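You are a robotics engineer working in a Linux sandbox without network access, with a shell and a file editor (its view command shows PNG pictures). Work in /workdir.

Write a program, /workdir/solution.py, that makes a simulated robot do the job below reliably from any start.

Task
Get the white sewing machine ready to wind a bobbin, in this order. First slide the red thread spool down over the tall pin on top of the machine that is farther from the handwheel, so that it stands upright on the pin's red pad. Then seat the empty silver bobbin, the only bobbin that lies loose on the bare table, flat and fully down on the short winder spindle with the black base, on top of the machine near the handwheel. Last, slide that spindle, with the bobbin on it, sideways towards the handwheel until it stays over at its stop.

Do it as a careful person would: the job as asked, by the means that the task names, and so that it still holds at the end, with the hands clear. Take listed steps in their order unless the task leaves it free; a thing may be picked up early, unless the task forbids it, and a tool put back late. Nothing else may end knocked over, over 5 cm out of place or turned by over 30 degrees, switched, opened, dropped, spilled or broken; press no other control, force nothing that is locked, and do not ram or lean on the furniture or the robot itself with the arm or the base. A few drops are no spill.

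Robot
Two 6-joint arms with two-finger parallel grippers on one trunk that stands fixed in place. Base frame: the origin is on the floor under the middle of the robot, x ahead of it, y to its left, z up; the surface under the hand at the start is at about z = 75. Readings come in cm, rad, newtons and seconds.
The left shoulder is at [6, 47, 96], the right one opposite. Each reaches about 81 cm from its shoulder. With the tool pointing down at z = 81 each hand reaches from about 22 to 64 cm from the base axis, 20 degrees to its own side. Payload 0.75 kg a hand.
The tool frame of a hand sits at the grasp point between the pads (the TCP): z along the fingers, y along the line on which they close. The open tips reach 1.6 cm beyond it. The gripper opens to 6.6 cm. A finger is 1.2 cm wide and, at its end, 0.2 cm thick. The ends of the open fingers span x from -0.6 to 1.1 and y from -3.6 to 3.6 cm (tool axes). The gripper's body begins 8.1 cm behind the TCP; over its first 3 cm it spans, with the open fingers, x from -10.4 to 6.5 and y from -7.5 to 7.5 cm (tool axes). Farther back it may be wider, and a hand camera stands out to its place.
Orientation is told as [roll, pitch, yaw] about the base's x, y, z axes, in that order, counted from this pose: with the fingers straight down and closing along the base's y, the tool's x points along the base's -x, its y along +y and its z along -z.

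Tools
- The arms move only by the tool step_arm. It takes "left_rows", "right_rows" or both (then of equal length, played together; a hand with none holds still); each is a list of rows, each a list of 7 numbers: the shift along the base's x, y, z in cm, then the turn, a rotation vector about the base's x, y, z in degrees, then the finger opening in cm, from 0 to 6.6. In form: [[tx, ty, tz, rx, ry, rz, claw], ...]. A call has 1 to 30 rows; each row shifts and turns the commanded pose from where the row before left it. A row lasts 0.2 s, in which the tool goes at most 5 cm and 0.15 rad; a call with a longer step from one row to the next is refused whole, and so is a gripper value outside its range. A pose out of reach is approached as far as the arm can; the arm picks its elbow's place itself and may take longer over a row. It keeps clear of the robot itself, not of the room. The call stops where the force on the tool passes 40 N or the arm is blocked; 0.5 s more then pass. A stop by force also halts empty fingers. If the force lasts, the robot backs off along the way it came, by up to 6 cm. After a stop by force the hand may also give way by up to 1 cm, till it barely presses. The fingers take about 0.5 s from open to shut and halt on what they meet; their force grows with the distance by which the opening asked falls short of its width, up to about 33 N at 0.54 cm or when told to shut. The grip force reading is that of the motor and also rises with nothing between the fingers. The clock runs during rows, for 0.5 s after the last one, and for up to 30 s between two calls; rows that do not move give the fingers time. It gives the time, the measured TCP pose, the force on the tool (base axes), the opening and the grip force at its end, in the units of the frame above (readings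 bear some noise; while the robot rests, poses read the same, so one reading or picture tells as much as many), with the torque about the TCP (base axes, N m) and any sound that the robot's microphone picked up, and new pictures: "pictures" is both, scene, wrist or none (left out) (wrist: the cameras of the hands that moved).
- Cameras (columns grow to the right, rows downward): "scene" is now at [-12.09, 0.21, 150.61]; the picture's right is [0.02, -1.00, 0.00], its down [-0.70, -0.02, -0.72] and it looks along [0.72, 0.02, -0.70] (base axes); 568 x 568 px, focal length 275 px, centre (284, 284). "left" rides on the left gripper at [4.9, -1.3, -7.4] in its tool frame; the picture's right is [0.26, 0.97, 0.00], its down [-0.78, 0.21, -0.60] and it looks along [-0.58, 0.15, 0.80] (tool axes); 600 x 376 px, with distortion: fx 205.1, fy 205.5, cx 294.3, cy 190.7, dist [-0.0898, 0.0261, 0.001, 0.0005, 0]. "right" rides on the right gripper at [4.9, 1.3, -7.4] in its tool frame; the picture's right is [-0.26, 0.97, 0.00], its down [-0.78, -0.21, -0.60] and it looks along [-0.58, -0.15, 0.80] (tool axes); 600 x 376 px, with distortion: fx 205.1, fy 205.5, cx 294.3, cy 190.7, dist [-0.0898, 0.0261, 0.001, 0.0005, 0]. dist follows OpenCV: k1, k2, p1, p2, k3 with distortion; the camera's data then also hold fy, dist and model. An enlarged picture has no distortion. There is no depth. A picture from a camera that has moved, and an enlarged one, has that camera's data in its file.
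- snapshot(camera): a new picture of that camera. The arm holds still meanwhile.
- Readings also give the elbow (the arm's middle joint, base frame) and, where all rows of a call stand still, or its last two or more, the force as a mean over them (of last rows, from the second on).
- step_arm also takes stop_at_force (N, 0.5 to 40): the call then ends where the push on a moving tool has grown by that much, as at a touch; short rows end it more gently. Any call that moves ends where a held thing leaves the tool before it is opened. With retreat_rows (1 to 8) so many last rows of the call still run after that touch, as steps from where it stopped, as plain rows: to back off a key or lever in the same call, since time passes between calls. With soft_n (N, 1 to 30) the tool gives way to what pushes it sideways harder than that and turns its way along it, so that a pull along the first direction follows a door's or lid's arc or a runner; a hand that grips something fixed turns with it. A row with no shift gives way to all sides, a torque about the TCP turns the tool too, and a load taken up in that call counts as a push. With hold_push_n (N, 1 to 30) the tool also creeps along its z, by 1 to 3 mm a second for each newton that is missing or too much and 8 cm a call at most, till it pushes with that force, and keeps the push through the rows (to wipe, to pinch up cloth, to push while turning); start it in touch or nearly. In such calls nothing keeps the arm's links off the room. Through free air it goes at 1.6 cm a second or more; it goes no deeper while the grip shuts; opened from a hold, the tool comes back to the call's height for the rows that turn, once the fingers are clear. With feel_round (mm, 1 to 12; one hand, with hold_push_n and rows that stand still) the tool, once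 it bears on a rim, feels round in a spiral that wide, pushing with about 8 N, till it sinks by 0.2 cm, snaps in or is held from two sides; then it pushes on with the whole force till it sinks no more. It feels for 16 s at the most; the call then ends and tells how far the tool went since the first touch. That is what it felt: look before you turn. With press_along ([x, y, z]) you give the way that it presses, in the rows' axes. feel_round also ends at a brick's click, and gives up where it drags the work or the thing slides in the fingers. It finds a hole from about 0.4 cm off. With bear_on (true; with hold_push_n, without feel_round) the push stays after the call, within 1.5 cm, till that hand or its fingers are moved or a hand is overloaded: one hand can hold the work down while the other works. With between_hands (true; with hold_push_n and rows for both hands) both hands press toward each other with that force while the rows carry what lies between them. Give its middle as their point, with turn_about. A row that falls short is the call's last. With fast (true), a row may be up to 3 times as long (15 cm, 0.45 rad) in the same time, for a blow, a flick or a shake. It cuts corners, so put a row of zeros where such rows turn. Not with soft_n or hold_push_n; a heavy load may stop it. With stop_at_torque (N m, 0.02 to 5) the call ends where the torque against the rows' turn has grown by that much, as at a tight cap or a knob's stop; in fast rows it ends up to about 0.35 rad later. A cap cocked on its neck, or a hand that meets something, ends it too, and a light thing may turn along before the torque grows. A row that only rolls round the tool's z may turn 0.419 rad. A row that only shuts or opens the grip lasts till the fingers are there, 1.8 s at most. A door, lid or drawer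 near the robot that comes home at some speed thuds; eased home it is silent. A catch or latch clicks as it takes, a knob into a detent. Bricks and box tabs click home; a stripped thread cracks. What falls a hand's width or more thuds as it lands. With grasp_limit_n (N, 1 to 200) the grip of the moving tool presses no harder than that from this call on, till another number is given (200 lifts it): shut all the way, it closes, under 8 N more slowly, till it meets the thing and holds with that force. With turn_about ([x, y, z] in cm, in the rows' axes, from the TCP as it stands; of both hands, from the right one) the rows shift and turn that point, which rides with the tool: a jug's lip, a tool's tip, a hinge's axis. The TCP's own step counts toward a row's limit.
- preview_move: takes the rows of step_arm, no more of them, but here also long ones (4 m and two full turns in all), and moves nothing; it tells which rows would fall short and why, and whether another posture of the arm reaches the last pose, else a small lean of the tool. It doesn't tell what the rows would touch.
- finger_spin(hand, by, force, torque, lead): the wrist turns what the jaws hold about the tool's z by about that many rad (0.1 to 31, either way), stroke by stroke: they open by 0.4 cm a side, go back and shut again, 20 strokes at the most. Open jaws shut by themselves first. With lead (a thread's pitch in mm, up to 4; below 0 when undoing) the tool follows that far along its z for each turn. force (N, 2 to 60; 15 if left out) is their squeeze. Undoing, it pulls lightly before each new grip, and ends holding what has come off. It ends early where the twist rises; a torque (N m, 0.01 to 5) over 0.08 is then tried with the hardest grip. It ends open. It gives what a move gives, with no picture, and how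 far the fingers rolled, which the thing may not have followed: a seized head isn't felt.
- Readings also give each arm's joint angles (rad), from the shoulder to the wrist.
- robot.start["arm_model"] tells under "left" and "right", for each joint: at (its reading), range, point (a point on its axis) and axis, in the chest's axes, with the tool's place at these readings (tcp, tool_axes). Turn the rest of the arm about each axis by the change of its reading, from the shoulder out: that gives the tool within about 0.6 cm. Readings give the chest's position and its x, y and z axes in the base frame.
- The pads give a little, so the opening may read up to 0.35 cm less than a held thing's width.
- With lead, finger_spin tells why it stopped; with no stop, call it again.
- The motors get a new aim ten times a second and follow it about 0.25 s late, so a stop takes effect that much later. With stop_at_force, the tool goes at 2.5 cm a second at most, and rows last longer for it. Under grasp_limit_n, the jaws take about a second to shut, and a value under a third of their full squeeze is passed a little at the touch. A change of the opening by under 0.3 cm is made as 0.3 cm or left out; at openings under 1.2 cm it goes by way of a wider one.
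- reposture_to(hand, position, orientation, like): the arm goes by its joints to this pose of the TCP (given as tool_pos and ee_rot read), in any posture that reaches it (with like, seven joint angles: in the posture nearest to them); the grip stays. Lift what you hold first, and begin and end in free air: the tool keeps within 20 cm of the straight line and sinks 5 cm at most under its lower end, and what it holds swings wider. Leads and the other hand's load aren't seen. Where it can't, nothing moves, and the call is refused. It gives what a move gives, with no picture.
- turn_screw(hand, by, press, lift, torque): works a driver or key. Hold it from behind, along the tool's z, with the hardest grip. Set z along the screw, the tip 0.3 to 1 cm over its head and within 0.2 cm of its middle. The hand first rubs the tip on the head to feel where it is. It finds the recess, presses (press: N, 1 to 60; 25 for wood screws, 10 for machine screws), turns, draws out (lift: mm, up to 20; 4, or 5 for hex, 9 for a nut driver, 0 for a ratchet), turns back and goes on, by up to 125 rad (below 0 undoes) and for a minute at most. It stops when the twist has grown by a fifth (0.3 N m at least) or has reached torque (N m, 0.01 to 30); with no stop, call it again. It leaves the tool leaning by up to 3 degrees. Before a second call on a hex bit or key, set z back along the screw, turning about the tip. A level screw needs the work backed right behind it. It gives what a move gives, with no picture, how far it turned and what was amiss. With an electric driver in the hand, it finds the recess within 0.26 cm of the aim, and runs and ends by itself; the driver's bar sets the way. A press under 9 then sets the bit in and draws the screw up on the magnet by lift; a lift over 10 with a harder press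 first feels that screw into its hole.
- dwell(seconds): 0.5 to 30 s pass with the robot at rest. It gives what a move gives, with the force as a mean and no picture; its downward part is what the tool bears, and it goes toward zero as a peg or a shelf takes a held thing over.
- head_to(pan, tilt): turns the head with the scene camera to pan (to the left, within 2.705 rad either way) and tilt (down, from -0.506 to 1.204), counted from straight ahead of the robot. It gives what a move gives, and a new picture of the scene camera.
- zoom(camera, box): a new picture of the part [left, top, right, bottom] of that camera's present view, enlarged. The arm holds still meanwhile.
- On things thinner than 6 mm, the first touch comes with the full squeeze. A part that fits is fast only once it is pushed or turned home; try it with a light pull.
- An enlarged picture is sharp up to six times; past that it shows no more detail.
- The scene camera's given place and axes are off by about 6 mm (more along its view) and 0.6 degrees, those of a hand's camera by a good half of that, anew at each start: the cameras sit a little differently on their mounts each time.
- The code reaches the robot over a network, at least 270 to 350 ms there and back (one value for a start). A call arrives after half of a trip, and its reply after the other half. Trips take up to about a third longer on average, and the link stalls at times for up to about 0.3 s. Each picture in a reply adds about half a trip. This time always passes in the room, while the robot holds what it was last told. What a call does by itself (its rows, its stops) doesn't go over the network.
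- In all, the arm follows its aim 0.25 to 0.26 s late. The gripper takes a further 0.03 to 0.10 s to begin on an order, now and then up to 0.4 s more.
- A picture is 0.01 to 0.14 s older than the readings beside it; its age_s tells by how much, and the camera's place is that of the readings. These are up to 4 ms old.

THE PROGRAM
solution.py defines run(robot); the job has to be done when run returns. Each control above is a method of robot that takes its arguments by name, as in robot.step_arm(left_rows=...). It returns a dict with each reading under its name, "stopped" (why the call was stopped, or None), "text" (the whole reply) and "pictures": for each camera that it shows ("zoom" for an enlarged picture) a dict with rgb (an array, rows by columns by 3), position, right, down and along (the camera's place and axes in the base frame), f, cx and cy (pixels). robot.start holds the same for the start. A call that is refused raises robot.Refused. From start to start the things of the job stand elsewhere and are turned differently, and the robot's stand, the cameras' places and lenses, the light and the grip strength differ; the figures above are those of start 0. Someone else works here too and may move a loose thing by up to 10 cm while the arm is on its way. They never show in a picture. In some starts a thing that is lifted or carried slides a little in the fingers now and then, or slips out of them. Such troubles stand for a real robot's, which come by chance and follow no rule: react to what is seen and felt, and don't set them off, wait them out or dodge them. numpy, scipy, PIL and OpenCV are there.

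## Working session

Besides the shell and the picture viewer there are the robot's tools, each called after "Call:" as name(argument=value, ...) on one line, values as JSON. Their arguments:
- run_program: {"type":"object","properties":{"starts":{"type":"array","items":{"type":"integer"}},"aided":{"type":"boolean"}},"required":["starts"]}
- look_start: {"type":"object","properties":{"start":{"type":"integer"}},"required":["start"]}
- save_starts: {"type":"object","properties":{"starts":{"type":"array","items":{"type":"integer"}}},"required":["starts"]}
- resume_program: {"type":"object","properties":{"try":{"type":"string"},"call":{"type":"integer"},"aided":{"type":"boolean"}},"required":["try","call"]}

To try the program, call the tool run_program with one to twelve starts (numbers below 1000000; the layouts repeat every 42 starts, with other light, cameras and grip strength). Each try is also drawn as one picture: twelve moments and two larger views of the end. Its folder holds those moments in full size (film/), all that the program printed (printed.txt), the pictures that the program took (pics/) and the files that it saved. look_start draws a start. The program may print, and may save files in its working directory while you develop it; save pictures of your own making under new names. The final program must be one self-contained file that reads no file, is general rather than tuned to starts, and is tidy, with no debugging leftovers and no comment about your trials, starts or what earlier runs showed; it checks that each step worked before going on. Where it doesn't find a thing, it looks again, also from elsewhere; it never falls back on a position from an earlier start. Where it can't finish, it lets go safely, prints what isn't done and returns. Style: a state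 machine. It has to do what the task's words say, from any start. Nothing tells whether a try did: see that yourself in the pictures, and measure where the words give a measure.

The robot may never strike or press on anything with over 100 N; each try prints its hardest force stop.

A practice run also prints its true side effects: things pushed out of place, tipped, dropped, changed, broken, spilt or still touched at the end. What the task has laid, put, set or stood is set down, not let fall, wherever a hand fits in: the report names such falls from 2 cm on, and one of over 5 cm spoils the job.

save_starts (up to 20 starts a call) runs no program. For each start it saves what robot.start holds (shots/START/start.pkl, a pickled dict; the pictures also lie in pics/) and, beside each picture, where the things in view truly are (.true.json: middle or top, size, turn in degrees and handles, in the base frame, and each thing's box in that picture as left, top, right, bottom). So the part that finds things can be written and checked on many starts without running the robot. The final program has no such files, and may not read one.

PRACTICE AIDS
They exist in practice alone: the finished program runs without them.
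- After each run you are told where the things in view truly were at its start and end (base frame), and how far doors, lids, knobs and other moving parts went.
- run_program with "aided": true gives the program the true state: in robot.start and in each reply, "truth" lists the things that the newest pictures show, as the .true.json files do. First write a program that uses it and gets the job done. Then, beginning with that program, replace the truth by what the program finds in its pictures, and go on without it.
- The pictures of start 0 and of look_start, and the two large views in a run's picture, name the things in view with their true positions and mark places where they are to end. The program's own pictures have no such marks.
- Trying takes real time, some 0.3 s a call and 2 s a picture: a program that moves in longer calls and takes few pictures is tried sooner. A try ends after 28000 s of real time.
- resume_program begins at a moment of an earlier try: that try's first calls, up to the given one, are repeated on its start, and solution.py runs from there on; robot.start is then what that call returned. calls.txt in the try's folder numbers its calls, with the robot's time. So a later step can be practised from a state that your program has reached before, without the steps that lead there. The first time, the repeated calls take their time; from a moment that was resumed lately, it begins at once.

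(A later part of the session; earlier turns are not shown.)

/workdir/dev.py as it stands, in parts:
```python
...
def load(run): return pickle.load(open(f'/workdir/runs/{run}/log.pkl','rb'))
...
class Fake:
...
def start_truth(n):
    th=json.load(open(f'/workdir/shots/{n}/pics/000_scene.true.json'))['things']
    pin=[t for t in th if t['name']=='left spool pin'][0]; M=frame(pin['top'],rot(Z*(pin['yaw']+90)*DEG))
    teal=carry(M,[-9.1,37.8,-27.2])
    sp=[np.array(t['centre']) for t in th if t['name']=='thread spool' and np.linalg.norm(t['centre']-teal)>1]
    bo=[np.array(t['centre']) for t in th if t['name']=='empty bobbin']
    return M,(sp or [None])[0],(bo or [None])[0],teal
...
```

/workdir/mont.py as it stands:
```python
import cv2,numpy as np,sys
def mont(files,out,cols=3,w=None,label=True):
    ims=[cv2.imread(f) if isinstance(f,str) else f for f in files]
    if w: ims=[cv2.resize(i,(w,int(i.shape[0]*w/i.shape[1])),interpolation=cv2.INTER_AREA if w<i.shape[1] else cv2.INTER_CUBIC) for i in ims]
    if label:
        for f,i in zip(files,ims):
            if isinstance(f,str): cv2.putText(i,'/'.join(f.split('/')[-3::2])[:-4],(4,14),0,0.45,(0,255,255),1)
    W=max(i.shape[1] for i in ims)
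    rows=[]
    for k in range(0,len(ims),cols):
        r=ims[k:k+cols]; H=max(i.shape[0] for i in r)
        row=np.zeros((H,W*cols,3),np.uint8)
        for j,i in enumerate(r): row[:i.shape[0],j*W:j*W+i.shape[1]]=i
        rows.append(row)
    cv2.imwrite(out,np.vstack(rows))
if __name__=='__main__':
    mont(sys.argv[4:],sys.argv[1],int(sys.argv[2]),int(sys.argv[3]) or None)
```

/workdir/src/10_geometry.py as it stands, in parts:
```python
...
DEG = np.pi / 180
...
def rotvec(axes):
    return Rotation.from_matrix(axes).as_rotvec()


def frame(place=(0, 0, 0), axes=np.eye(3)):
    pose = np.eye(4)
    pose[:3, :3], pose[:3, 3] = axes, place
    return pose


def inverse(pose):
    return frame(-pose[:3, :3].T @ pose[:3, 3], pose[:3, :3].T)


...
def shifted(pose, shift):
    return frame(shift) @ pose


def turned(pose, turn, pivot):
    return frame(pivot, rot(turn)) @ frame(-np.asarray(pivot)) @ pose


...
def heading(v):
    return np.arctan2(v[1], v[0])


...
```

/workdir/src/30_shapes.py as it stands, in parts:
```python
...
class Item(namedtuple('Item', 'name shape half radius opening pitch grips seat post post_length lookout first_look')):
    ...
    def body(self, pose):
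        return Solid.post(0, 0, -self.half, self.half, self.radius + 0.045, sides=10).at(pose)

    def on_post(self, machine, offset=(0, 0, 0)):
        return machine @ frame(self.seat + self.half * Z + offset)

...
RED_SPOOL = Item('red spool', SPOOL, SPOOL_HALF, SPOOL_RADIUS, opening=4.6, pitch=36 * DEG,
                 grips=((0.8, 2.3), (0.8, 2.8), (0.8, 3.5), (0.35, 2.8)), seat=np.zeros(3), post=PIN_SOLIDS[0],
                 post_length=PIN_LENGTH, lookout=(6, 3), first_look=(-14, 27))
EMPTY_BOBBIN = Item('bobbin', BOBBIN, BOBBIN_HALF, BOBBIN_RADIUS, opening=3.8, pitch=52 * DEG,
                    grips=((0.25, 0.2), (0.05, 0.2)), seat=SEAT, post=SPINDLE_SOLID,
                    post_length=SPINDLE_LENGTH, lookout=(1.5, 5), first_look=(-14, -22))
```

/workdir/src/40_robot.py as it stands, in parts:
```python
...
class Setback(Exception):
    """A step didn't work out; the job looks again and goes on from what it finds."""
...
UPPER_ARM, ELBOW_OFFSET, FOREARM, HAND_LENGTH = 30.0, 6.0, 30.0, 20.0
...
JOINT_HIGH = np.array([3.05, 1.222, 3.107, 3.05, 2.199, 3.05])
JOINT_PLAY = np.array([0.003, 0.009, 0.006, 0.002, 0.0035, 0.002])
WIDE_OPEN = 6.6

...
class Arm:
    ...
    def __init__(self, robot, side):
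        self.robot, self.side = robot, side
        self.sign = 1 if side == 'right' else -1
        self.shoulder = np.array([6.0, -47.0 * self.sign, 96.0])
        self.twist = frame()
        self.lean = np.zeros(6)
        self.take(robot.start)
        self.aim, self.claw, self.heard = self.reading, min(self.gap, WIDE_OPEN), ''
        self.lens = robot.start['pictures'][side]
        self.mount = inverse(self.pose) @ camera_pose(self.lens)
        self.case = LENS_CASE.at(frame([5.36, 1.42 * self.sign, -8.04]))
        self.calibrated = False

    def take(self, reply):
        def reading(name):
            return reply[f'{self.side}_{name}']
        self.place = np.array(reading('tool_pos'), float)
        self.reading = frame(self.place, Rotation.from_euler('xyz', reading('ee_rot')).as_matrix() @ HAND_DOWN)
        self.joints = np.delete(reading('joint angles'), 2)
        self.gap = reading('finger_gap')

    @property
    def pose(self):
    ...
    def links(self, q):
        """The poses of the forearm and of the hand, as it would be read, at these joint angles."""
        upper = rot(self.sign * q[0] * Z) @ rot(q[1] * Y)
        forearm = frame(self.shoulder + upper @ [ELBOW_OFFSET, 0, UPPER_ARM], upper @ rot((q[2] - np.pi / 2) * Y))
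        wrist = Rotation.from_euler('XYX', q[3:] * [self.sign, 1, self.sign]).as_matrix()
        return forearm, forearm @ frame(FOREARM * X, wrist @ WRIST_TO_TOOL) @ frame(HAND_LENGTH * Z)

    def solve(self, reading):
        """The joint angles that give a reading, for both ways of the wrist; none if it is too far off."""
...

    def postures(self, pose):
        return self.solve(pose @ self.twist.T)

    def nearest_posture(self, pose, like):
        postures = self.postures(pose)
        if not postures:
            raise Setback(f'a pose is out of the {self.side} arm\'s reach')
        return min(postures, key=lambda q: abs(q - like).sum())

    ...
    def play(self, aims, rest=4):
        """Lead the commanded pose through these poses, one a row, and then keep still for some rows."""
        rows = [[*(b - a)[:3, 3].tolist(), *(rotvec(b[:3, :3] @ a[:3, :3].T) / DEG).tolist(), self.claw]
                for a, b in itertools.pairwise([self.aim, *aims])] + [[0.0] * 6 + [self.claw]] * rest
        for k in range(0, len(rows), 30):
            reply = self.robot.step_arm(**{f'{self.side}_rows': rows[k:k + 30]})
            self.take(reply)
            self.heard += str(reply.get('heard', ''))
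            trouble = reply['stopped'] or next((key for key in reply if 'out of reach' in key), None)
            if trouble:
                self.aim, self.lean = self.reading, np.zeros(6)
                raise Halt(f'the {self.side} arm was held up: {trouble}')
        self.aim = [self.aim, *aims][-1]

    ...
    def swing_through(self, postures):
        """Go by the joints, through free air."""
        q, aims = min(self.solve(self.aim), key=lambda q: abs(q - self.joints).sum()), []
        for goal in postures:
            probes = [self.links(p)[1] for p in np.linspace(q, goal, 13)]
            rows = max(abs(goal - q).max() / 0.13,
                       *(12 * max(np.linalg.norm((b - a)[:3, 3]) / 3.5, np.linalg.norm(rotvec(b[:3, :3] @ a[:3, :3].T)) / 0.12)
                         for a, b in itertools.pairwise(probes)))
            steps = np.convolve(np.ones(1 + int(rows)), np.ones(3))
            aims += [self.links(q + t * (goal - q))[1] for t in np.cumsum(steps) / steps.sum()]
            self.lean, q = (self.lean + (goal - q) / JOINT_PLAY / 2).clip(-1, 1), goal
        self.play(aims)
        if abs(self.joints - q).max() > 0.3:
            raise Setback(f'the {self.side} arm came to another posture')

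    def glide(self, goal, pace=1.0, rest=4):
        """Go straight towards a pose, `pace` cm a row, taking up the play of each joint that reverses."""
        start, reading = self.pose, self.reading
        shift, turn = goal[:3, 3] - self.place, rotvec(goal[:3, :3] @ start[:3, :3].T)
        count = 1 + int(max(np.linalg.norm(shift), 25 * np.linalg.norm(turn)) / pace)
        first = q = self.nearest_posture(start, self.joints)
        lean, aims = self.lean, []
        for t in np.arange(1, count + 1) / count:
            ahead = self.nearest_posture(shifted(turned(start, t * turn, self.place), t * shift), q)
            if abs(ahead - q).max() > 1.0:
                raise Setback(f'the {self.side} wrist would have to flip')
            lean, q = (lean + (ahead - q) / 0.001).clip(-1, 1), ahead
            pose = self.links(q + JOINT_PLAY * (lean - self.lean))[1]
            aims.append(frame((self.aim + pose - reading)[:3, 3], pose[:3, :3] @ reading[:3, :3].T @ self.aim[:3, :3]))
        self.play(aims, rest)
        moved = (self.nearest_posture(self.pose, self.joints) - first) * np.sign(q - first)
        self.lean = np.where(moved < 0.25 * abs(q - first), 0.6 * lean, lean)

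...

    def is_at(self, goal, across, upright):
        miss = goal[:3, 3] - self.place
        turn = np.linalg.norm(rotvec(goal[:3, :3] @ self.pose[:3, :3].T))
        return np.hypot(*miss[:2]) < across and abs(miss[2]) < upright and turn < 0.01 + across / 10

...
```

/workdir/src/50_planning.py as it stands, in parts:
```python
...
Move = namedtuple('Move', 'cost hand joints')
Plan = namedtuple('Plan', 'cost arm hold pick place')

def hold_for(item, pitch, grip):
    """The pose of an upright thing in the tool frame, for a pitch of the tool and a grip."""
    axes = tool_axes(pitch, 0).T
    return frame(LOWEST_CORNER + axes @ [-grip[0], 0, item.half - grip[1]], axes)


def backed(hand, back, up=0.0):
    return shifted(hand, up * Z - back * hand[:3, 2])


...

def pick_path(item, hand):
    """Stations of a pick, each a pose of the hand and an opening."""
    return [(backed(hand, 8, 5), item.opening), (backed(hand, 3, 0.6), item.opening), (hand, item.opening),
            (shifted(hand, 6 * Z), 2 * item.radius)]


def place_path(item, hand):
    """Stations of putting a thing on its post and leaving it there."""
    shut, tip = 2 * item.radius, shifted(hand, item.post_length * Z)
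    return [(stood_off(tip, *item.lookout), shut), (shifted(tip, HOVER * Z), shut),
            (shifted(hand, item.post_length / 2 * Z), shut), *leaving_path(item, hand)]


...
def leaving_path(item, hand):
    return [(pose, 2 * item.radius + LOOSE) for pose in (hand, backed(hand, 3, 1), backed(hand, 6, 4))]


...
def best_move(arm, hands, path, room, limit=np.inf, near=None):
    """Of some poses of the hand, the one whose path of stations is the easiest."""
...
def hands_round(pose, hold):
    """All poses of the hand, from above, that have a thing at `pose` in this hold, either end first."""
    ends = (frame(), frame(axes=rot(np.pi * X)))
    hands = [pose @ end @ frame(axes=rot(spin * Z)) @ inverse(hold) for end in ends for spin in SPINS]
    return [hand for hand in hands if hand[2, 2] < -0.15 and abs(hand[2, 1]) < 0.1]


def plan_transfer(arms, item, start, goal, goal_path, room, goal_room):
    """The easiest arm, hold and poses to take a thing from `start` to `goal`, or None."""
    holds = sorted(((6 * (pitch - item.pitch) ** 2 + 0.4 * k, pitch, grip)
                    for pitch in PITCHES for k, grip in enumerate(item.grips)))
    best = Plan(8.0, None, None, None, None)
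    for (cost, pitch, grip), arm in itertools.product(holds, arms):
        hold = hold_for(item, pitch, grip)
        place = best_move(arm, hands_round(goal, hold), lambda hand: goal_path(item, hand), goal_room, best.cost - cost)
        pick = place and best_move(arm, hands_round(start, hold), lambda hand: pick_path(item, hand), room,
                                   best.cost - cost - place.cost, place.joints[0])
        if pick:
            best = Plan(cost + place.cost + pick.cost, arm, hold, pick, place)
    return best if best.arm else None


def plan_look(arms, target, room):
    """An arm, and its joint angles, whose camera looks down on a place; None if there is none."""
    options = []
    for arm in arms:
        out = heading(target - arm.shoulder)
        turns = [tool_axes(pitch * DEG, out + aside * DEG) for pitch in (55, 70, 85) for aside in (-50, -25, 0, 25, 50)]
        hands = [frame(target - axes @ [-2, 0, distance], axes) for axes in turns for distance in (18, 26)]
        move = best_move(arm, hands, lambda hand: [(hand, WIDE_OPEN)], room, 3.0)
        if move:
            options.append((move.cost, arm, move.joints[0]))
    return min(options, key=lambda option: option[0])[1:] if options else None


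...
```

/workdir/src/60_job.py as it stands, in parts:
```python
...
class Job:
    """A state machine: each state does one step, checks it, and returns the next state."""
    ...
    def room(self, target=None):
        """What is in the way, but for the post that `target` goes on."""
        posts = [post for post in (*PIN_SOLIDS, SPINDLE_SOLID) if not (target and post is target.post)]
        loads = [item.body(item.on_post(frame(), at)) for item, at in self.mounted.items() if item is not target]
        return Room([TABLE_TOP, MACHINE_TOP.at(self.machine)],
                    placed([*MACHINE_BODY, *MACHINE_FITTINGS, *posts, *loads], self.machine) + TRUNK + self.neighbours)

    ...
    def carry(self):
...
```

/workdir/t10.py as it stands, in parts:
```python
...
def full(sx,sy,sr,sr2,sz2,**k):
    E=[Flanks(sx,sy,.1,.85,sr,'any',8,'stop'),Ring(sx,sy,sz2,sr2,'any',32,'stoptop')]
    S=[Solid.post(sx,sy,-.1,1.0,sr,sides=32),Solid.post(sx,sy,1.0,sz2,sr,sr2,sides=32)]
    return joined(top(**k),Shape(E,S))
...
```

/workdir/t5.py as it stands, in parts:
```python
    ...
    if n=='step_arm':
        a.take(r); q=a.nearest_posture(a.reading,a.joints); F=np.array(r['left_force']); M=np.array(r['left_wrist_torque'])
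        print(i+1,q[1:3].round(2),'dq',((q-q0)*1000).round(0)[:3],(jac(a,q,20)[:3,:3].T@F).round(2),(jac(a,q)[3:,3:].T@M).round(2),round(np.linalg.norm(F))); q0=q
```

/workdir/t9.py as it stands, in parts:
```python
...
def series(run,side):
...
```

View /workdir/view/a.png

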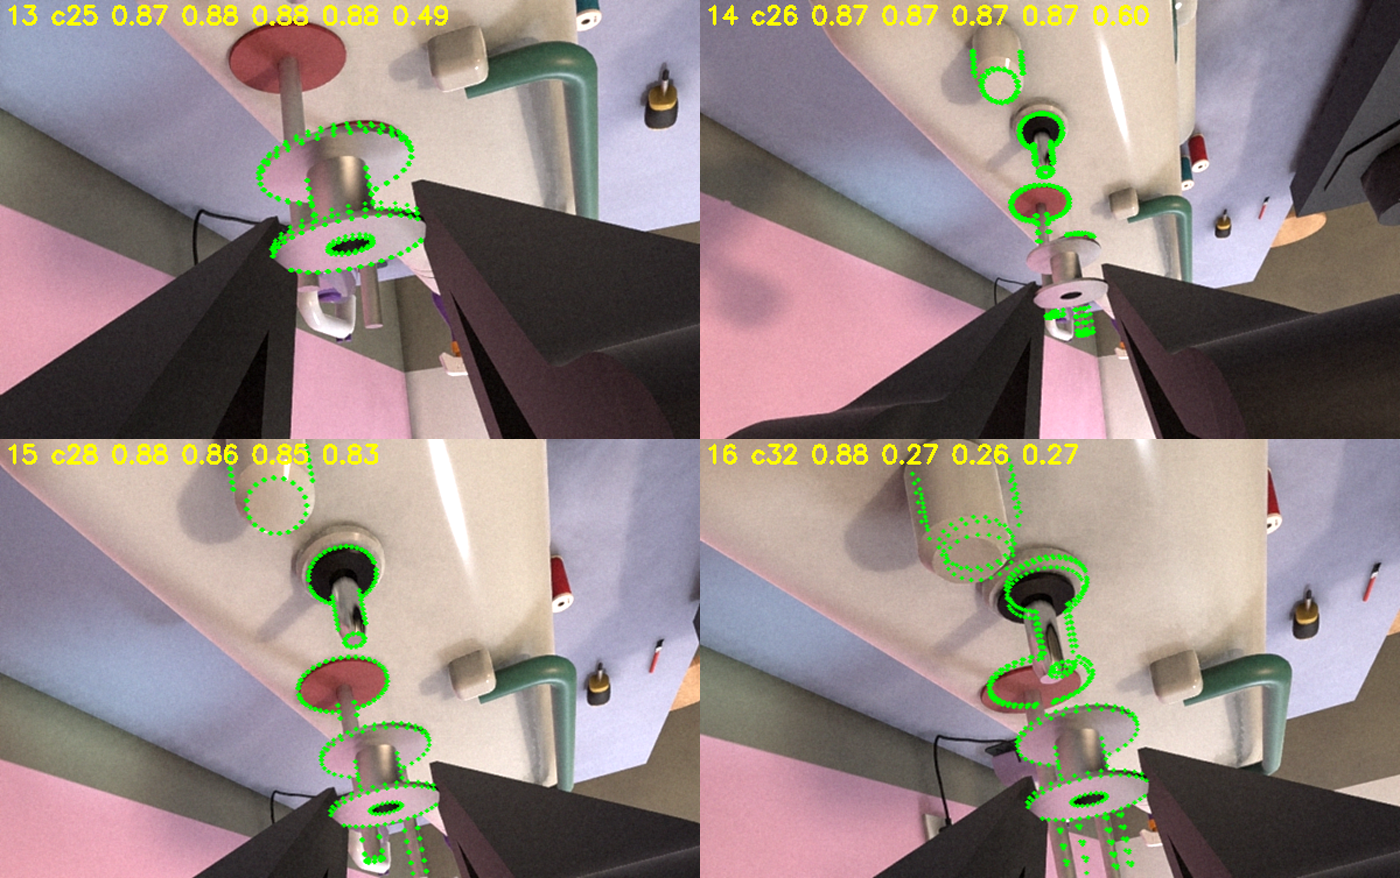

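```bash
cd /workdir && cat > t15.py <<'EOF'
from t9 import *
import matplotlib; matplotlib.use('Agg'); import matplotlib.pyplot as plt
fig,ax=plt.subplots(2,3,figsize=(15,8))
for run,side,a in (('022_start2','right',12),('022_start5','right',12),('023_start2','right',27),('024_start7','left',40)):
    arm,S=series(run,side); L=load(run)['log']
    S=[s for s in S if s[0]>=a]
    if not S: print('none',run); continue
    T=[]
    for s in S:
        q=s[2]; r=L[s[0]][2]; F=np.array(r.get(side+'_mean force',r[side+'_force'])); M=np.array(r[side+'_wrist_torque'])
        h=arm.links(q)[1]; w=carry(h,-20*Z)
        J=np.array([(carry(arm.links(q+1e-4*e)[1],-20*Z)-w)/1e-4/100 for e in np.eye(6)])
        Jr=np.array([rotvec(arm.links(q+1e-4*e)[1][:3,:3]@h[:3,:3].T)/1e-4 for e in np.eye(6)])
        T.append(np.append((J@F)[:3],(Jr@M)[3:]))
    T=np.array(T); E=np.array([s[2]-s[1] for s in S])*1e3
    for j in range(6):
        ax.flat[j].plot(E[:,j],T[:,j],'.',label=run); 
    print(run,[np.polyfit(T[:,j],E[:,j],1).round(1) for j in range(3)],S[-1][2].round(2))
ax.flat[0].legend(); plt.tight_layout(); plt.savefig('view/a.png',dpi=80)
EOF
python3 t15.py
```

```text
Traceback (most recent call last):
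  File "/workdir/t15.py", line 2, in <module>
    import matplotlib; matplotlib.use('Agg'); import matplotlib.pyplot as plt
    ^^^^^^^^^^^^^^^^^
ModuleNotFoundError: No module named 'matplotlib'
```

```bash
cd /workdir && cat >> dev.py <<'EOF'
def scatter(panels,out='/workdir/view/a.png',cols=3,w=460,h=360):
    """panels: list of (title, [(x,y),...])"""
    C=[(200,0,0),(0,150,0),(0,0,220),(0,140,220),(160,0,160),(120,120,0),(0,0,0)]; ims=[]
    for title,ser in panels:
        im=np.full((h,w,3),255,np.uint8); xs=np.concatenate([s[0] for s in ser]); ys=np.concatenate([s[1] for s in ser])
        x0,x1,y0,y1=xs.min(),xs.max()+1e-9,ys.min(),ys.max()+1e-9
        P=lambda x,y:(int(30+(x-x0)/(x1-x0)*(w-50)),int(h-25-(y-y0)/(y1-y0)*(h-55)))
        cv2.line(im,P(x0,0),P(x1,0),(200,200,200)); cv2.line(im,P(0,y0),P(0,y1),(200,200,200))
        for k,(x,y) in enumerate(ser):
            for a,b in zip(x,y): cv2.circle(im,P(a,b),2,C[k%7],-1)
        cv2.putText(im,f'{title} x {x0:.2f}..{x1:.2f} y {y0:.2f}..{y1:.2f}',(5,16),0,0.5,(0,0,0),1); ims.append(im)
    mont(ims,out,cols,w)
EOF
sed -i '/matplotlib/d; s/^fig,ax.*/P=[(f"j{j}",[]) for j in range(6)]/; s/ax.flat\[j\].plot(E\[:,j\],T\[:,j\].*/P[j][1].append((E[:,j],T[:,j]))/; s/^ax.flat\[0\].*/scatter(P)/' t15.py && python3 t15.py
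```

```text
022_start2 [array([ 1.2, -0.9]), array([ 6.7, 11. ]), array([-0.3, 13.2])] [ 0.81  0.41  0.93  0.27  1.2  -0.44]
022_start5 [array([ 1.8, -1.3]), array([ 6.2, 12.9]), array([ 0.1, 10.3])] [ 0.7   0.4   0.95  0.23  1.17 -0.36]
023_start2 [array([4.8, 0. ]), array([ 6.9, 14.8]), array([3.9, 8.8])] [ 0.72  0.41  1.11  0.62  1.02 -0.8 ]
024_start7 [array([4.7, 2.5]), array([ 6.3, 15.2]), array([ 2.6, 13.8])] [ 0.83  0.51  1.06 -0.14  0.6   0.16]
```

View /workdir/view/a.png

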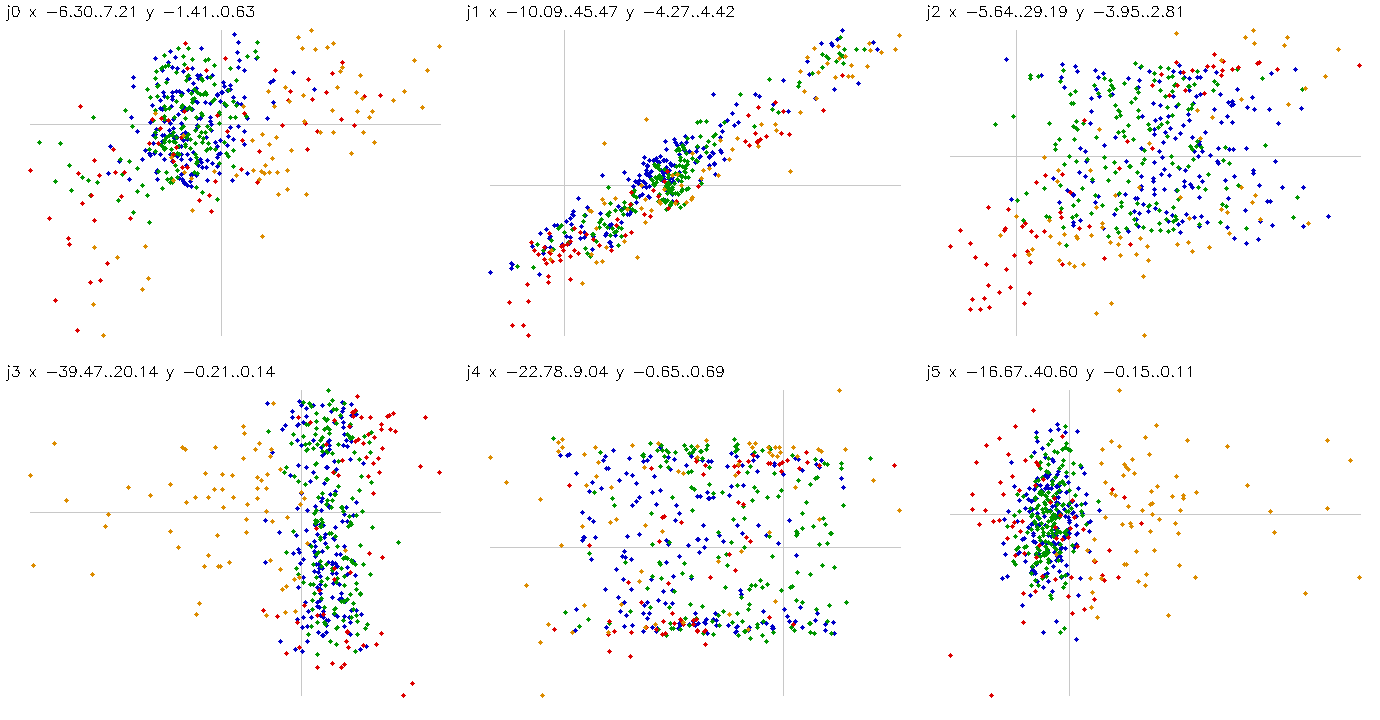

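```bash
cd /workdir
python3 - <<'EOF'
p='/workdir/src/40_robot.py'; s=open(p).read()
s=s.replace("""JOINT_PLAY = np.array([0.003, 0.009, 0.006, 0.002, 0.0035, 0.002])
""","""# Base, shoulder and elbow: the torque (N cm) at which they start to move, and their lag for each N cm.
JOINT_FRICTION = np.array([40.0, 280.0, 150.0])
JOINT_GIVE = np.array([4.7e-5, 6.5e-5, 3.5e-5])
""")
s=s.replace("        self.lean = np.zeros(6)\n","")
s=s.replace("""        self.gap = reading('finger_gap')
""","""        self.gap = reading('finger_gap')
        self.force = np.array(reply.get(f'{self.side}_mean force', reading('force')), float)
""")
s=s.replace("""    def postures(self, pose):""","""    def rates(self, q, point=(0, 0, 0)):
        \"\"\"How a point of the hand shifts, and how the hand turns, with each joint.\"\"\"
        hand, moves = self.links(q)[1], [self.links(q + 1e-4 * joint)[1] for joint in np.eye(6)]
        return (np.column_stack([carry(move - hand, point) for move in moves]) / 1e-4,
                np.column_stack([rotvec(move[:3, :3] @ hand[:3, :3].T) for move in moves]) / 1e-4)

    def slack(self):
        \"\"\"How far base, shoulder and elbow trail their commands because they stick, or bear on something.\"\"\"
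        return -JOINT_GIVE * (self.force @ self.rates(self.joints, -HAND_LENGTH * Z)[0][:, :3])

    def commanded(self):
        return min(self.solve(self.aim), key=lambda q: abs(q - self.joints).sum(), default=self.joints)

    def postures(self, pose):""")
s=s.replace("self.aim, self.lean = self.reading, np.zeros(6)","self.aim = self.reading")
s=s.replace("q, aims = min(self.solve(self.aim), key=lambda q: abs(q - self.joints).sum()), []","q, aims = self.commanded(), []")
s=s.replace("            self.lean, q = (self.lean + (goal - q) / JOINT_PLAY / 2).clip(-1, 1), goal\n","            q = goal\n")
a=s.index("    def glide("); b=s.index("    def is_at(")
s=s[:a]+'''    def glide(self, goal, pace=1.0):
        """Go straight towards a pose, `pace` cm a row, taking up the slack of each joint that has to move."""
        start, reading = self.pose, self.reading
        shift, turn = goal[:3, 3] - self.place, rotvec(goal[:3, :3] @ start[:3, :3].T)
        count = 1 + int(max(np.linalg.norm(shift), 25 * np.linalg.norm(turn)) / pace)
        q, aims, play = self.nearest_posture(start, self.joints), [], JOINT_GIVE * JOINT_FRICTION
        first = slack = self.slack().clip(-play, play)
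        for t in np.arange(1, count + 1) / count:
            ahead = self.nearest_posture(shifted(turned(start, t * turn, self.place), t * shift), q)
            if abs(ahead - q).max() > 1.0:
                raise Setback(f'the {self.side} wrist would have to flip')
            slack, q = (slack + 5 * (ahead - q)[:3]).clip(-play, play), ahead
            pose = self.links(q + np.append(slack - first, np.zeros(3)))[1]
            aims.append(frame((self.aim + pose - reading)[:3, 3], pose[:3, :3] @ reading[:3, :3].T @ self.aim[:3, :3]))
        self.play(aims)

    def nudge(self, shift, relax=(0, 0, 0)):
        """Add a small shift to the command, and let off these shares of the slack.

        The shoulder, which sticks the most, is spared at the cost of a slight turn of the hand.
        """
        q = self.commanded()
        shifts, turns = self.rates(q)
        ease = np.linalg.inv(np.diag([1, 60, 1, 3, 1, 1]) + 2 * turns.T @ turns)
        step = ease @ shifts.T @ np.linalg.solve(shifts @ ease @ shifts.T, shift)
        step[:3] -= self.slack() * relax
        self.play([self.links(q + share * step)[1] for share in (0.5, 1)], 2)

    def settle(self, goal, across=0.1, upright=0.15, pace=1.0, tries=6):
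        """Glide to a pose and correct until the readings agree with it; whether they do."""
        for _ in range(tries):
            if self.is_at(goal, across, upright):
                break
            self.glide(goal, pace)
        return self.is_at(goal, across, upright)

'''+s[b:]
open(p,'w').write(s)
EOF
cat t4.py
```

```text
from dev import *
import time
for n in range(42):
    st=pickle.load(open(f'shots/{n}/start.pkl','rb')); arms=[Arm(Fake(st),h) for h in('left','right')]
    M,sp,bo,teal=start_truth(n); out=f'{n:2d}'
    for item,p in ((RED_SPOOL,sp),(EMPTY_BOBBIN,bo)):
        if p is None: out+=' unseen'; continue
        obs=placed(MACHINE_BODY+MACHINE_FITTINGS+POSTS,M)+TRUNK+[RED_SPOOL.body.at(frame(teal))]
        if item is EMPTY_BOBBIN: obs.append(RED_SPOOL.body.at(M@frame([0,0,2.4])))
        room=Room([TABLE_TOP,MACHINE_TOP.at(M)],obs)
        g=len(MACHINE_BODY+MACHINE_FITTINGS)+(0 if item is RED_SPOOL else 2)
        groom=Room(room.floors,obs[:g]+obs[g+1:])
        t=time.time()
        P=plan_transfer(arms,item,frame([*p[:2],75+item.half]),M@frame(item.seat+item.half*Z),place_path,room,groom)
        if P is None: out+=f' | {item.name} NONE {p[:2]} {time.time()-t:.1f}s'; continue
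        out+=f' | {P.arm.side[0]} c{P.cost:.1f} p{np.arcsin(-P.pick.hand[2,2])/DEG:.0f} h{P.pick.hand[2,3]-75:.1f} pick {heading(P.pick.hand[:3,2])/DEG:4.0f} ({P.pick.cost:.1f}) place {heading(M[:3,:3].T@P.place.hand[:3,2])/DEG:4.0f} ({P.place.cost:.1f}) el{P.place.joints[:,2].min():.2f} {time.time()-t:.1f}s'
    print(out)
```

```bash
cd /workdir && python3 - <<'EOF'
p='src/30_shapes.py'; s=open(p).read()
s=s.replace("grips=((0.25, 0.2), (0.05, 0.2))","grips=((0.25, 0.2), (0.05, 0.4), (0.0, 0.65))")
open(p,'w').write(s)

p='src/50_planning.py'; s=open(p).read()
s=s.replace('''def pick_path(item, hand):
    """Stations of a pick, each a pose of the hand and an opening."""
    return [(backed(hand, 8, 5), item.opening), (backed(hand, 3, 0.6), item.opening), (hand, item.opening),
            (shifted(hand, 6 * Z), 2 * item.radius)]
''','''def reaching_path(item, hand):
    """Stations of reaching for a thing, each a pose of the hand and an opening."""
    return [(pose, item.opening) for pose in (backed(hand, 8, 5), backed(hand, 3, 0.6), hand)]


def pick_path(item, hand):
    return [*reaching_path(item, hand), (shifted(hand, 6 * Z), 2 * item.radius)]
''')
a=s.index("def plan_transfer("); b=s.index("def plan_look(")
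s=s[:a]+'''def holds_for(item):
    """The ways to hold a thing, each with its cost, the best first."""
    options = sorted((6 * (pitch - item.pitch) ** 2 + 0.4 * k, pitch, grip)
                     for pitch in PITCHES for k, grip in enumerate(item.grips))
    return [(cost, hold_for(item, pitch, grip)) for cost, pitch, grip in options]


def plan_transfer(arms, item, start, goal, goal_path, room, goal_room):
    """The easiest arm and pick to take a thing from `start` to `goal`, or None."""
    best = Plan(8.0, None, None)
    for (cost, hold), arm in itertools.product(holds_for(item), arms):
        place = best_move(arm, hands_round(goal, hold), lambda hand: goal_path(item, hand), goal_room, best.cost - cost)
        pick = place and best_move(arm, hands_round(start, hold), lambda hand: pick_path(item, hand), room,
                                   best.cost - cost - place.cost, place.joints[0])
        if pick:
            best = Plan(cost + place.cost + pick.cost, arm, pick)
    return best if best.arm else None


def plan_shove(arms, item, start, shift, room):
    """The easiest arm and pick to move a thing on its post by a short shift, or None."""
    def path(hand):
        return reaching_path(item, hand) + leaving_path(item, shifted(hand, shift))

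    best = Plan(8.0, None, None)
    for (cost, hold), arm in itertools.product(holds_for(item), arms):
        pick = best_move(arm, hands_round(start, hold), path, room, best.cost - cost)
        if pick:
            best = Plan(cost + pick.cost, arm, pick)
    return best if best.arm else None


'''+s[b:]
s=s.replace("Plan = namedtuple('Plan', 'cost arm hold pick place')","Plan = namedtuple('Plan', 'cost arm pick')")
open(p,'w').write(s)
EOF
cat > t4.py <<'EOF'
from dev import *
import time
from multiprocessing import Pool
def one(n):
    st=pickle.load(open(f'shots/{n}/start.pkl','rb')); job=Job(Fake(st))
    M,sp,bo,teal=start_truth(n); out=f'{n:2d}'; job.machine=M; job.neighbours=[RED_SPOOL.body(frame(teal))]
    az=lambda h:heading(M[:3,:3].T@h[:3,2])/DEG
    for item,p in ((RED_SPOOL,sp),(EMPTY_BOBBIN,bo)):
        if item is EMPTY_BOBBIN: job.mounted[RED_SPOOL]=np.zeros(3)
        if p is None: out+=' unseen'; continue
        t=time.time(); pose=frame([*p[:2],75+item.half])
        P=plan_transfer(job.arms,item,pose,item.on_post(M),place_path,job.room(),job.room(item))
        if P is None: out+=f' | {item.name} NONE {p[:2]} {time.time()-t:.1f}s'; continue
        hold=inverse(P.pick.hand)@pose
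        pl=best_move(P.arm,hands_round(item.on_post(M),hold),lambda h:place_path(item,h),job.room(item),near=P.pick.joints[-1])
        out+=f' | {P.arm.side[0]} c{P.cost:.1f} p{np.arcsin(-P.pick.hand[2,2])/DEG:.0f} h{P.pick.hand[2,3]-75:.1f} pick{heading(P.pick.hand[:3,2])/DEG:4.0f} ({P.pick.cost:.1f}) put{az(pl.hand):4.0f} el{pl.joints[:,2].min():.2f} w{pl.joints[2,4]:.1f}'
    t=time.time(); item=EMPTY_BOBBIN
    P=plan_shove(job.arms,item,item.on_post(M),-0.8*M[:3,1],job.room(item))
    out+=' | slide NONE' if P is None else f' | {P.arm.side[0]} c{P.cost:.1f} p{np.arcsin(-P.pick.hand[2,2])/DEG:.0f} h{P.pick.hand[2,3]-104.9:.1f} {az(P.pick.hand):4.0f} el{P.pick.joints[:,2].min():.2f}'
    return out
with Pool(2) as p: print('\n'.join(p.map(one,range(42))))
EOF
time python3 t4.py
```

```text
 0 | l c2.2 p36 h4.5 pick -60 (1.6) put -50 el0.95 w0.7 | r c0.9 p52 h2.0 pick 140 (0.6) put  90 el1.03 w1.2 | r c0.4 p46 h2.0   90 el1.10
 1 | l c0.9 p36 h4.0 pick   0 (0.7) put -50 el0.97 w0.7 | r c0.9 p52 h2.0 pick 140 (0.7) put  90 el1.03 w1.2 | r c0.4 p46 h2.0   90 el1.10
 2 | l c1.0 p36 h4.0 pick  30 (0.9) put -60 el1.36 w0.7 | r c1.1 p46 h2.0 pick 150 (0.5) put  80 el0.95 w1.0 | r c0.7 p41 h1.9   90 el0.94
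 3 | l c1.1 p36 h4.0 pick -90 (0.9) put -50 el0.97 w0.7 | r c0.8 p52 h2.0 pick 140 (0.5) put  90 el1.03 w1.2 | r c0.4 p46 h2.0   90 el1.10
 4 | r c1.3 p28 h3.8 pick 100 (0.9) put   0 el0.97 w1.1 | r c1.0 p52 h2.0 pick 150 (0.6) put  80 el1.03 w1.2 | r c0.6 p41 h1.9   90 el1.04
 5 | l c0.9 p36 h4.0 pick  80 (0.7) put -40 el1.00 w0.7 | r c1.3 p46 h2.0 pick 140 (0.6) put  70 el1.01 w1.0 | r c0.8 p41 h1.9   80 el1.03
 6 | l c1.9 p41 h4.0 pick  20 (1.1) put -50 el0.79 w0.8 | r c0.8 p52 h2.0 pick 150 (0.6) put  90 el1.03 w1.2 | r c0.4 p46 h2.0   90 el1.10
 7 | l c0.8 p32 h3.9 pick  80 (0.7) put -20 el1.01 w0.7 | l c2.6 p36 h2.1 pick -30 (0.7) put -40 el0.92 w0.7 | r c1.8 p32 h1.8   80 el0.85
 8 | l c1.4 p28 h3.8 pick  90 (0.8) put -30 el0.89 w0.6 | r c1.1 p52 h2.0 pick 120 (0.6) put  70 el1.03 w1.1 | r c0.7 p46 h2.0   80 el1.00
 9 | l c0.9 p36 h4.0 pick -90 (0.8) put -40 el0.97 w0.7 | r c2.9 p36 h2.3 pick  20 (0.5) put  60 el0.89 w0.7 | r c1.8 p32 h1.8   80 el0.85
10 | l c1.3 p32 h3.9 pick-120 (1.1) put -30 el0.98 w0.7 | r c0.8 p52 h2.0 pick 130 (0.6) put  90 el1.03 w1.2 | r c0.4 p46 h2.0   90 el1.10
11 | l c1.2 p46 h4.1 pick  30 (0.9) put -50 el1.15 w0.9 | r c1.1 p46 h2.0 pick 150 (0.5) put  80 el0.95 w1.0 | r c0.7 p41 h1.9   90 el0.94
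12 | l c1.4 p36 h4.0 pick -70 (1.2) put -50 el0.97 w0.7 | r c0.9 p52 h2.0 pick 160 (0.7) put  90 el1.03 w1.2 | r c0.4 p46 h2.0   90 el1.10
13 | l c1.1 p41 h4.0 pick -80 (1.0) put -40 el1.27 w0.7 | r c1.3 p41 h1.9 pick  80 (0.6) put  90 el0.94 w1.1 | r c0.7 p41 h1.9   90 el0.94
14 | l c0.7 p36 h4.0 pick  10 (0.6) put -50 el0.99 w0.7 | r c1.3 p46 h2.0 pick 110 (0.6) put  70 el1.01 w1.0 | r c0.8 p41 h1.9   80 el1.03
15 | r c2.3 p24 h3.8 pick  80 (1.8) put  -0 el1.06 w1.0 | r c1.0 p52 h2.0 pick 140 (0.6) put  80 el1.03 w1.2 | r c0.6 p41 h1.9   90 el1.04
16 | l c0.9 p36 h4.0 pick  80 (0.8) put -30 el1.30 w0.6 | l c2.0 p46 h2.2 pick -20 (0.4) put -40 el1.08 w0.8 | l c2.9 p36 h2.3  -40 el1.43
17 | l c1.0 p36 h4.0 pick-100 (0.8) put -50 el0.97 w0.7 | r c0.9 p52 h2.0 pick 150 (0.6) put  90 el1.03 w1.2 | r c0.4 p46 h2.0   90 el1.10
18 | l c1.3 p24 h3.8 pick-110 (0.6) put -30 el1.00 w0.6 | r c1.0 p52 h2.0 pick 150 (0.6) put  70 el1.03 w1.1 | r c0.7 p46 h2.0   80 el1.00
19 | l c0.7 p36 h4.0 pick  10 (0.6) put -50 el0.99 w0.7 | r c1.3 p46 h2.0 pick 150 (0.6) put  70 el1.01 w1.0 | r c0.8 p41 h1.9   80 el1.03
20 | l c1.0 p41 h4.0 pick  20 (0.9) put -50 el1.27 w0.7 | r c1.2 p46 h2.0 pick 170 (0.6) put  80 el0.95 w1.0 | r c0.7 p41 h1.9   90 el0.94
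21 | r c0.7 p32 h3.9 pick  60 (0.4) put -10 el1.79 w1.2 | r c1.0 p52 h2.0 pick  60 (0.6) put  90 el1.56 w1.5 | r c0.4 p52 h2.0   90 el1.45
22 | l c1.3 p36 h4.0 pick-110 (1.1) put -50 el0.97 w0.7 | r c0.8 p52 h2.0 pick 140 (0.6) put  90 el1.03 w1.2 | r c0.4 p46 h2.0   90 el1.10
23 | l c1.0 p36 h4.0 pick-120 (0.8) put -50 el0.97 w0.7 | r c0.8 p52 h2.0 pick 130 (0.6) put  90 el1.03 w1.2 | r c0.4 p46 h2.0   90 el1.10
24 | l c1.8 p24 h3.8 pick -40 (0.4) put -30 el0.74 w0.5 | r c3.3 p36 h2.3 pick  30 (0.5) put  50 el0.89 w0.7 | r c2.1 p32 h1.8   70 el0.91
25 | l c2.3 p24 h3.8 pick-130 (1.4) put -30 el0.86 w0.7 | r c0.8 p52 h2.0 pick 140 (0.6) put  90 el1.16 w1.3 | r c0.4 p52 h2.0   90 el1.05
26 | l c3.1 p20 h4.2 pick-110 (0.7) put -30 el0.72 w0.6 | r c0.9 p52 h2.0 pick 140 (0.6) put  80 el1.03 w1.2 | r c0.6 p41 h1.9   90 el1.04
27 | l c3.2 p24 h3.8 pick -50 (0.8) put -40 el0.73 w0.5 | r c1.0 p52 h2.0 pick 120 (0.6) put  80 el1.03 w1.2 | r c0.6 p41 h1.9   90 el1.04
28 | r c0.7 p36 h4.0 pick -10 (0.5) put -20 el1.00 w1.6 | r c1.4 p52 h2.0 pick-100 (1.1) put  90 el1.64 w1.1 | r c0.4 p52 h2.0   90 el1.55
29 | l c1.0 p36 h4.0 pick-100 (0.8) put -40 el0.97 w0.7 | r c2.9 p36 h2.3 pick 110 (0.5) put  60 el0.89 w0.7 | r c1.8 p32 h1.8   80 el0.85
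30 | l c1.9 p24 h3.8 pick -20 (0.4) put -30 el0.74 w0.5 | r c3.3 p36 h2.3 pick  20 (0.5) put  50 el0.89 w0.7 | r c2.1 p32 h1.8   70 el0.91
31 | l c0.9 p36 h4.0 pick  80 (0.8) put -30 el1.36 w0.6 | l c2.5 p36 h2.1 pick -90 (0.8) put -40 el1.35 w0.5 | r c1.5 p32 h1.8   80 el0.96
32 | l c0.8 p41 h4.0 pick  30 (0.6) put -40 el1.25 w0.7 | l c2.4 p46 h2.2 pick   0 (0.8) put -40 el1.10 w0.8 | r c1.5 p32 h1.8   80 el0.96
33 | l c1.1 p36 h4.0 pick -80 (0.9) put -50 el0.97 w0.7 | r c0.8 p52 h2.0 pick 150 (0.6) put  90 el1.03 w1.2 | r c0.4 p46 h2.0   90 el1.10
34 | l c1.3 p32 h3.9 pick -80 (1.0) put -30 el0.98 w0.7 | r c0.9 p52 h2.0 pick 160 (0.7) put  90 el1.03 w1.2 | r c0.4 p46 h2.0   90 el1.10
35 | l c3.0 p20 h4.2 pick -70 (0.6) put -30 el0.72 w0.6 | r c0.9 p52 h2.0 pick 140 (0.6) put  80 el1.03 w1.2 | r c0.6 p41 h1.9   90 el1.04
36 | l c2.3 p36 h4.0 pick-150 (2.2) put -30 el1.36 w0.7 | r c1.1 p46 h2.0 pick 140 (0.5) put  80 el0.95 w1.0 | r c0.7 p41 h1.9   90 el0.94
37 | r c1.6 p24 h3.8 pick  90 (1.0) put  -0 el1.06 w1.0 | r c0.9 p52 h2.0 pick 130 (0.6) put  80 el1.03 w1.2 | r c0.6 p41 h1.9   90 el1.04
38 | l c0.9 p36 h4.0 pick-120 (0.7) put -50 el0.99 w0.7 | r c1.3 p46 h2.0 pick 150 (0.6) put  70 el1.01 w1.0 | r c0.8 p41 h1.9   80 el1.03
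39 | l c0.8 p32 h3.9 pick -50 (0.6) put -30 el1.00 w0.6 | bobbin NONE [ 51.9 -10.6] 0.8s | l c2.8 p36 h2.3  -40 el1.00
40 | l c1.1 p41 h4.0 pick-140 (1.0) put -40 el1.27 w0.7 | r c1.1 p46 h2.0 pick 150 (0.5) put  80 el0.95 w1.0 | r c0.7 p41 h1.9   90 el0.94
41 | l c3.2 p24 h3.8 pick -50 (0.8) put -40 el0.73 w0.5 | r c1.0 p52 h2.0 pick 150 (0.7) put  80 el1.03 w1.2 | r c0.6 p41 h1.9   90 el1.04
real	0m56.060s
user	1m37.896s
sys	0m0.097s
```

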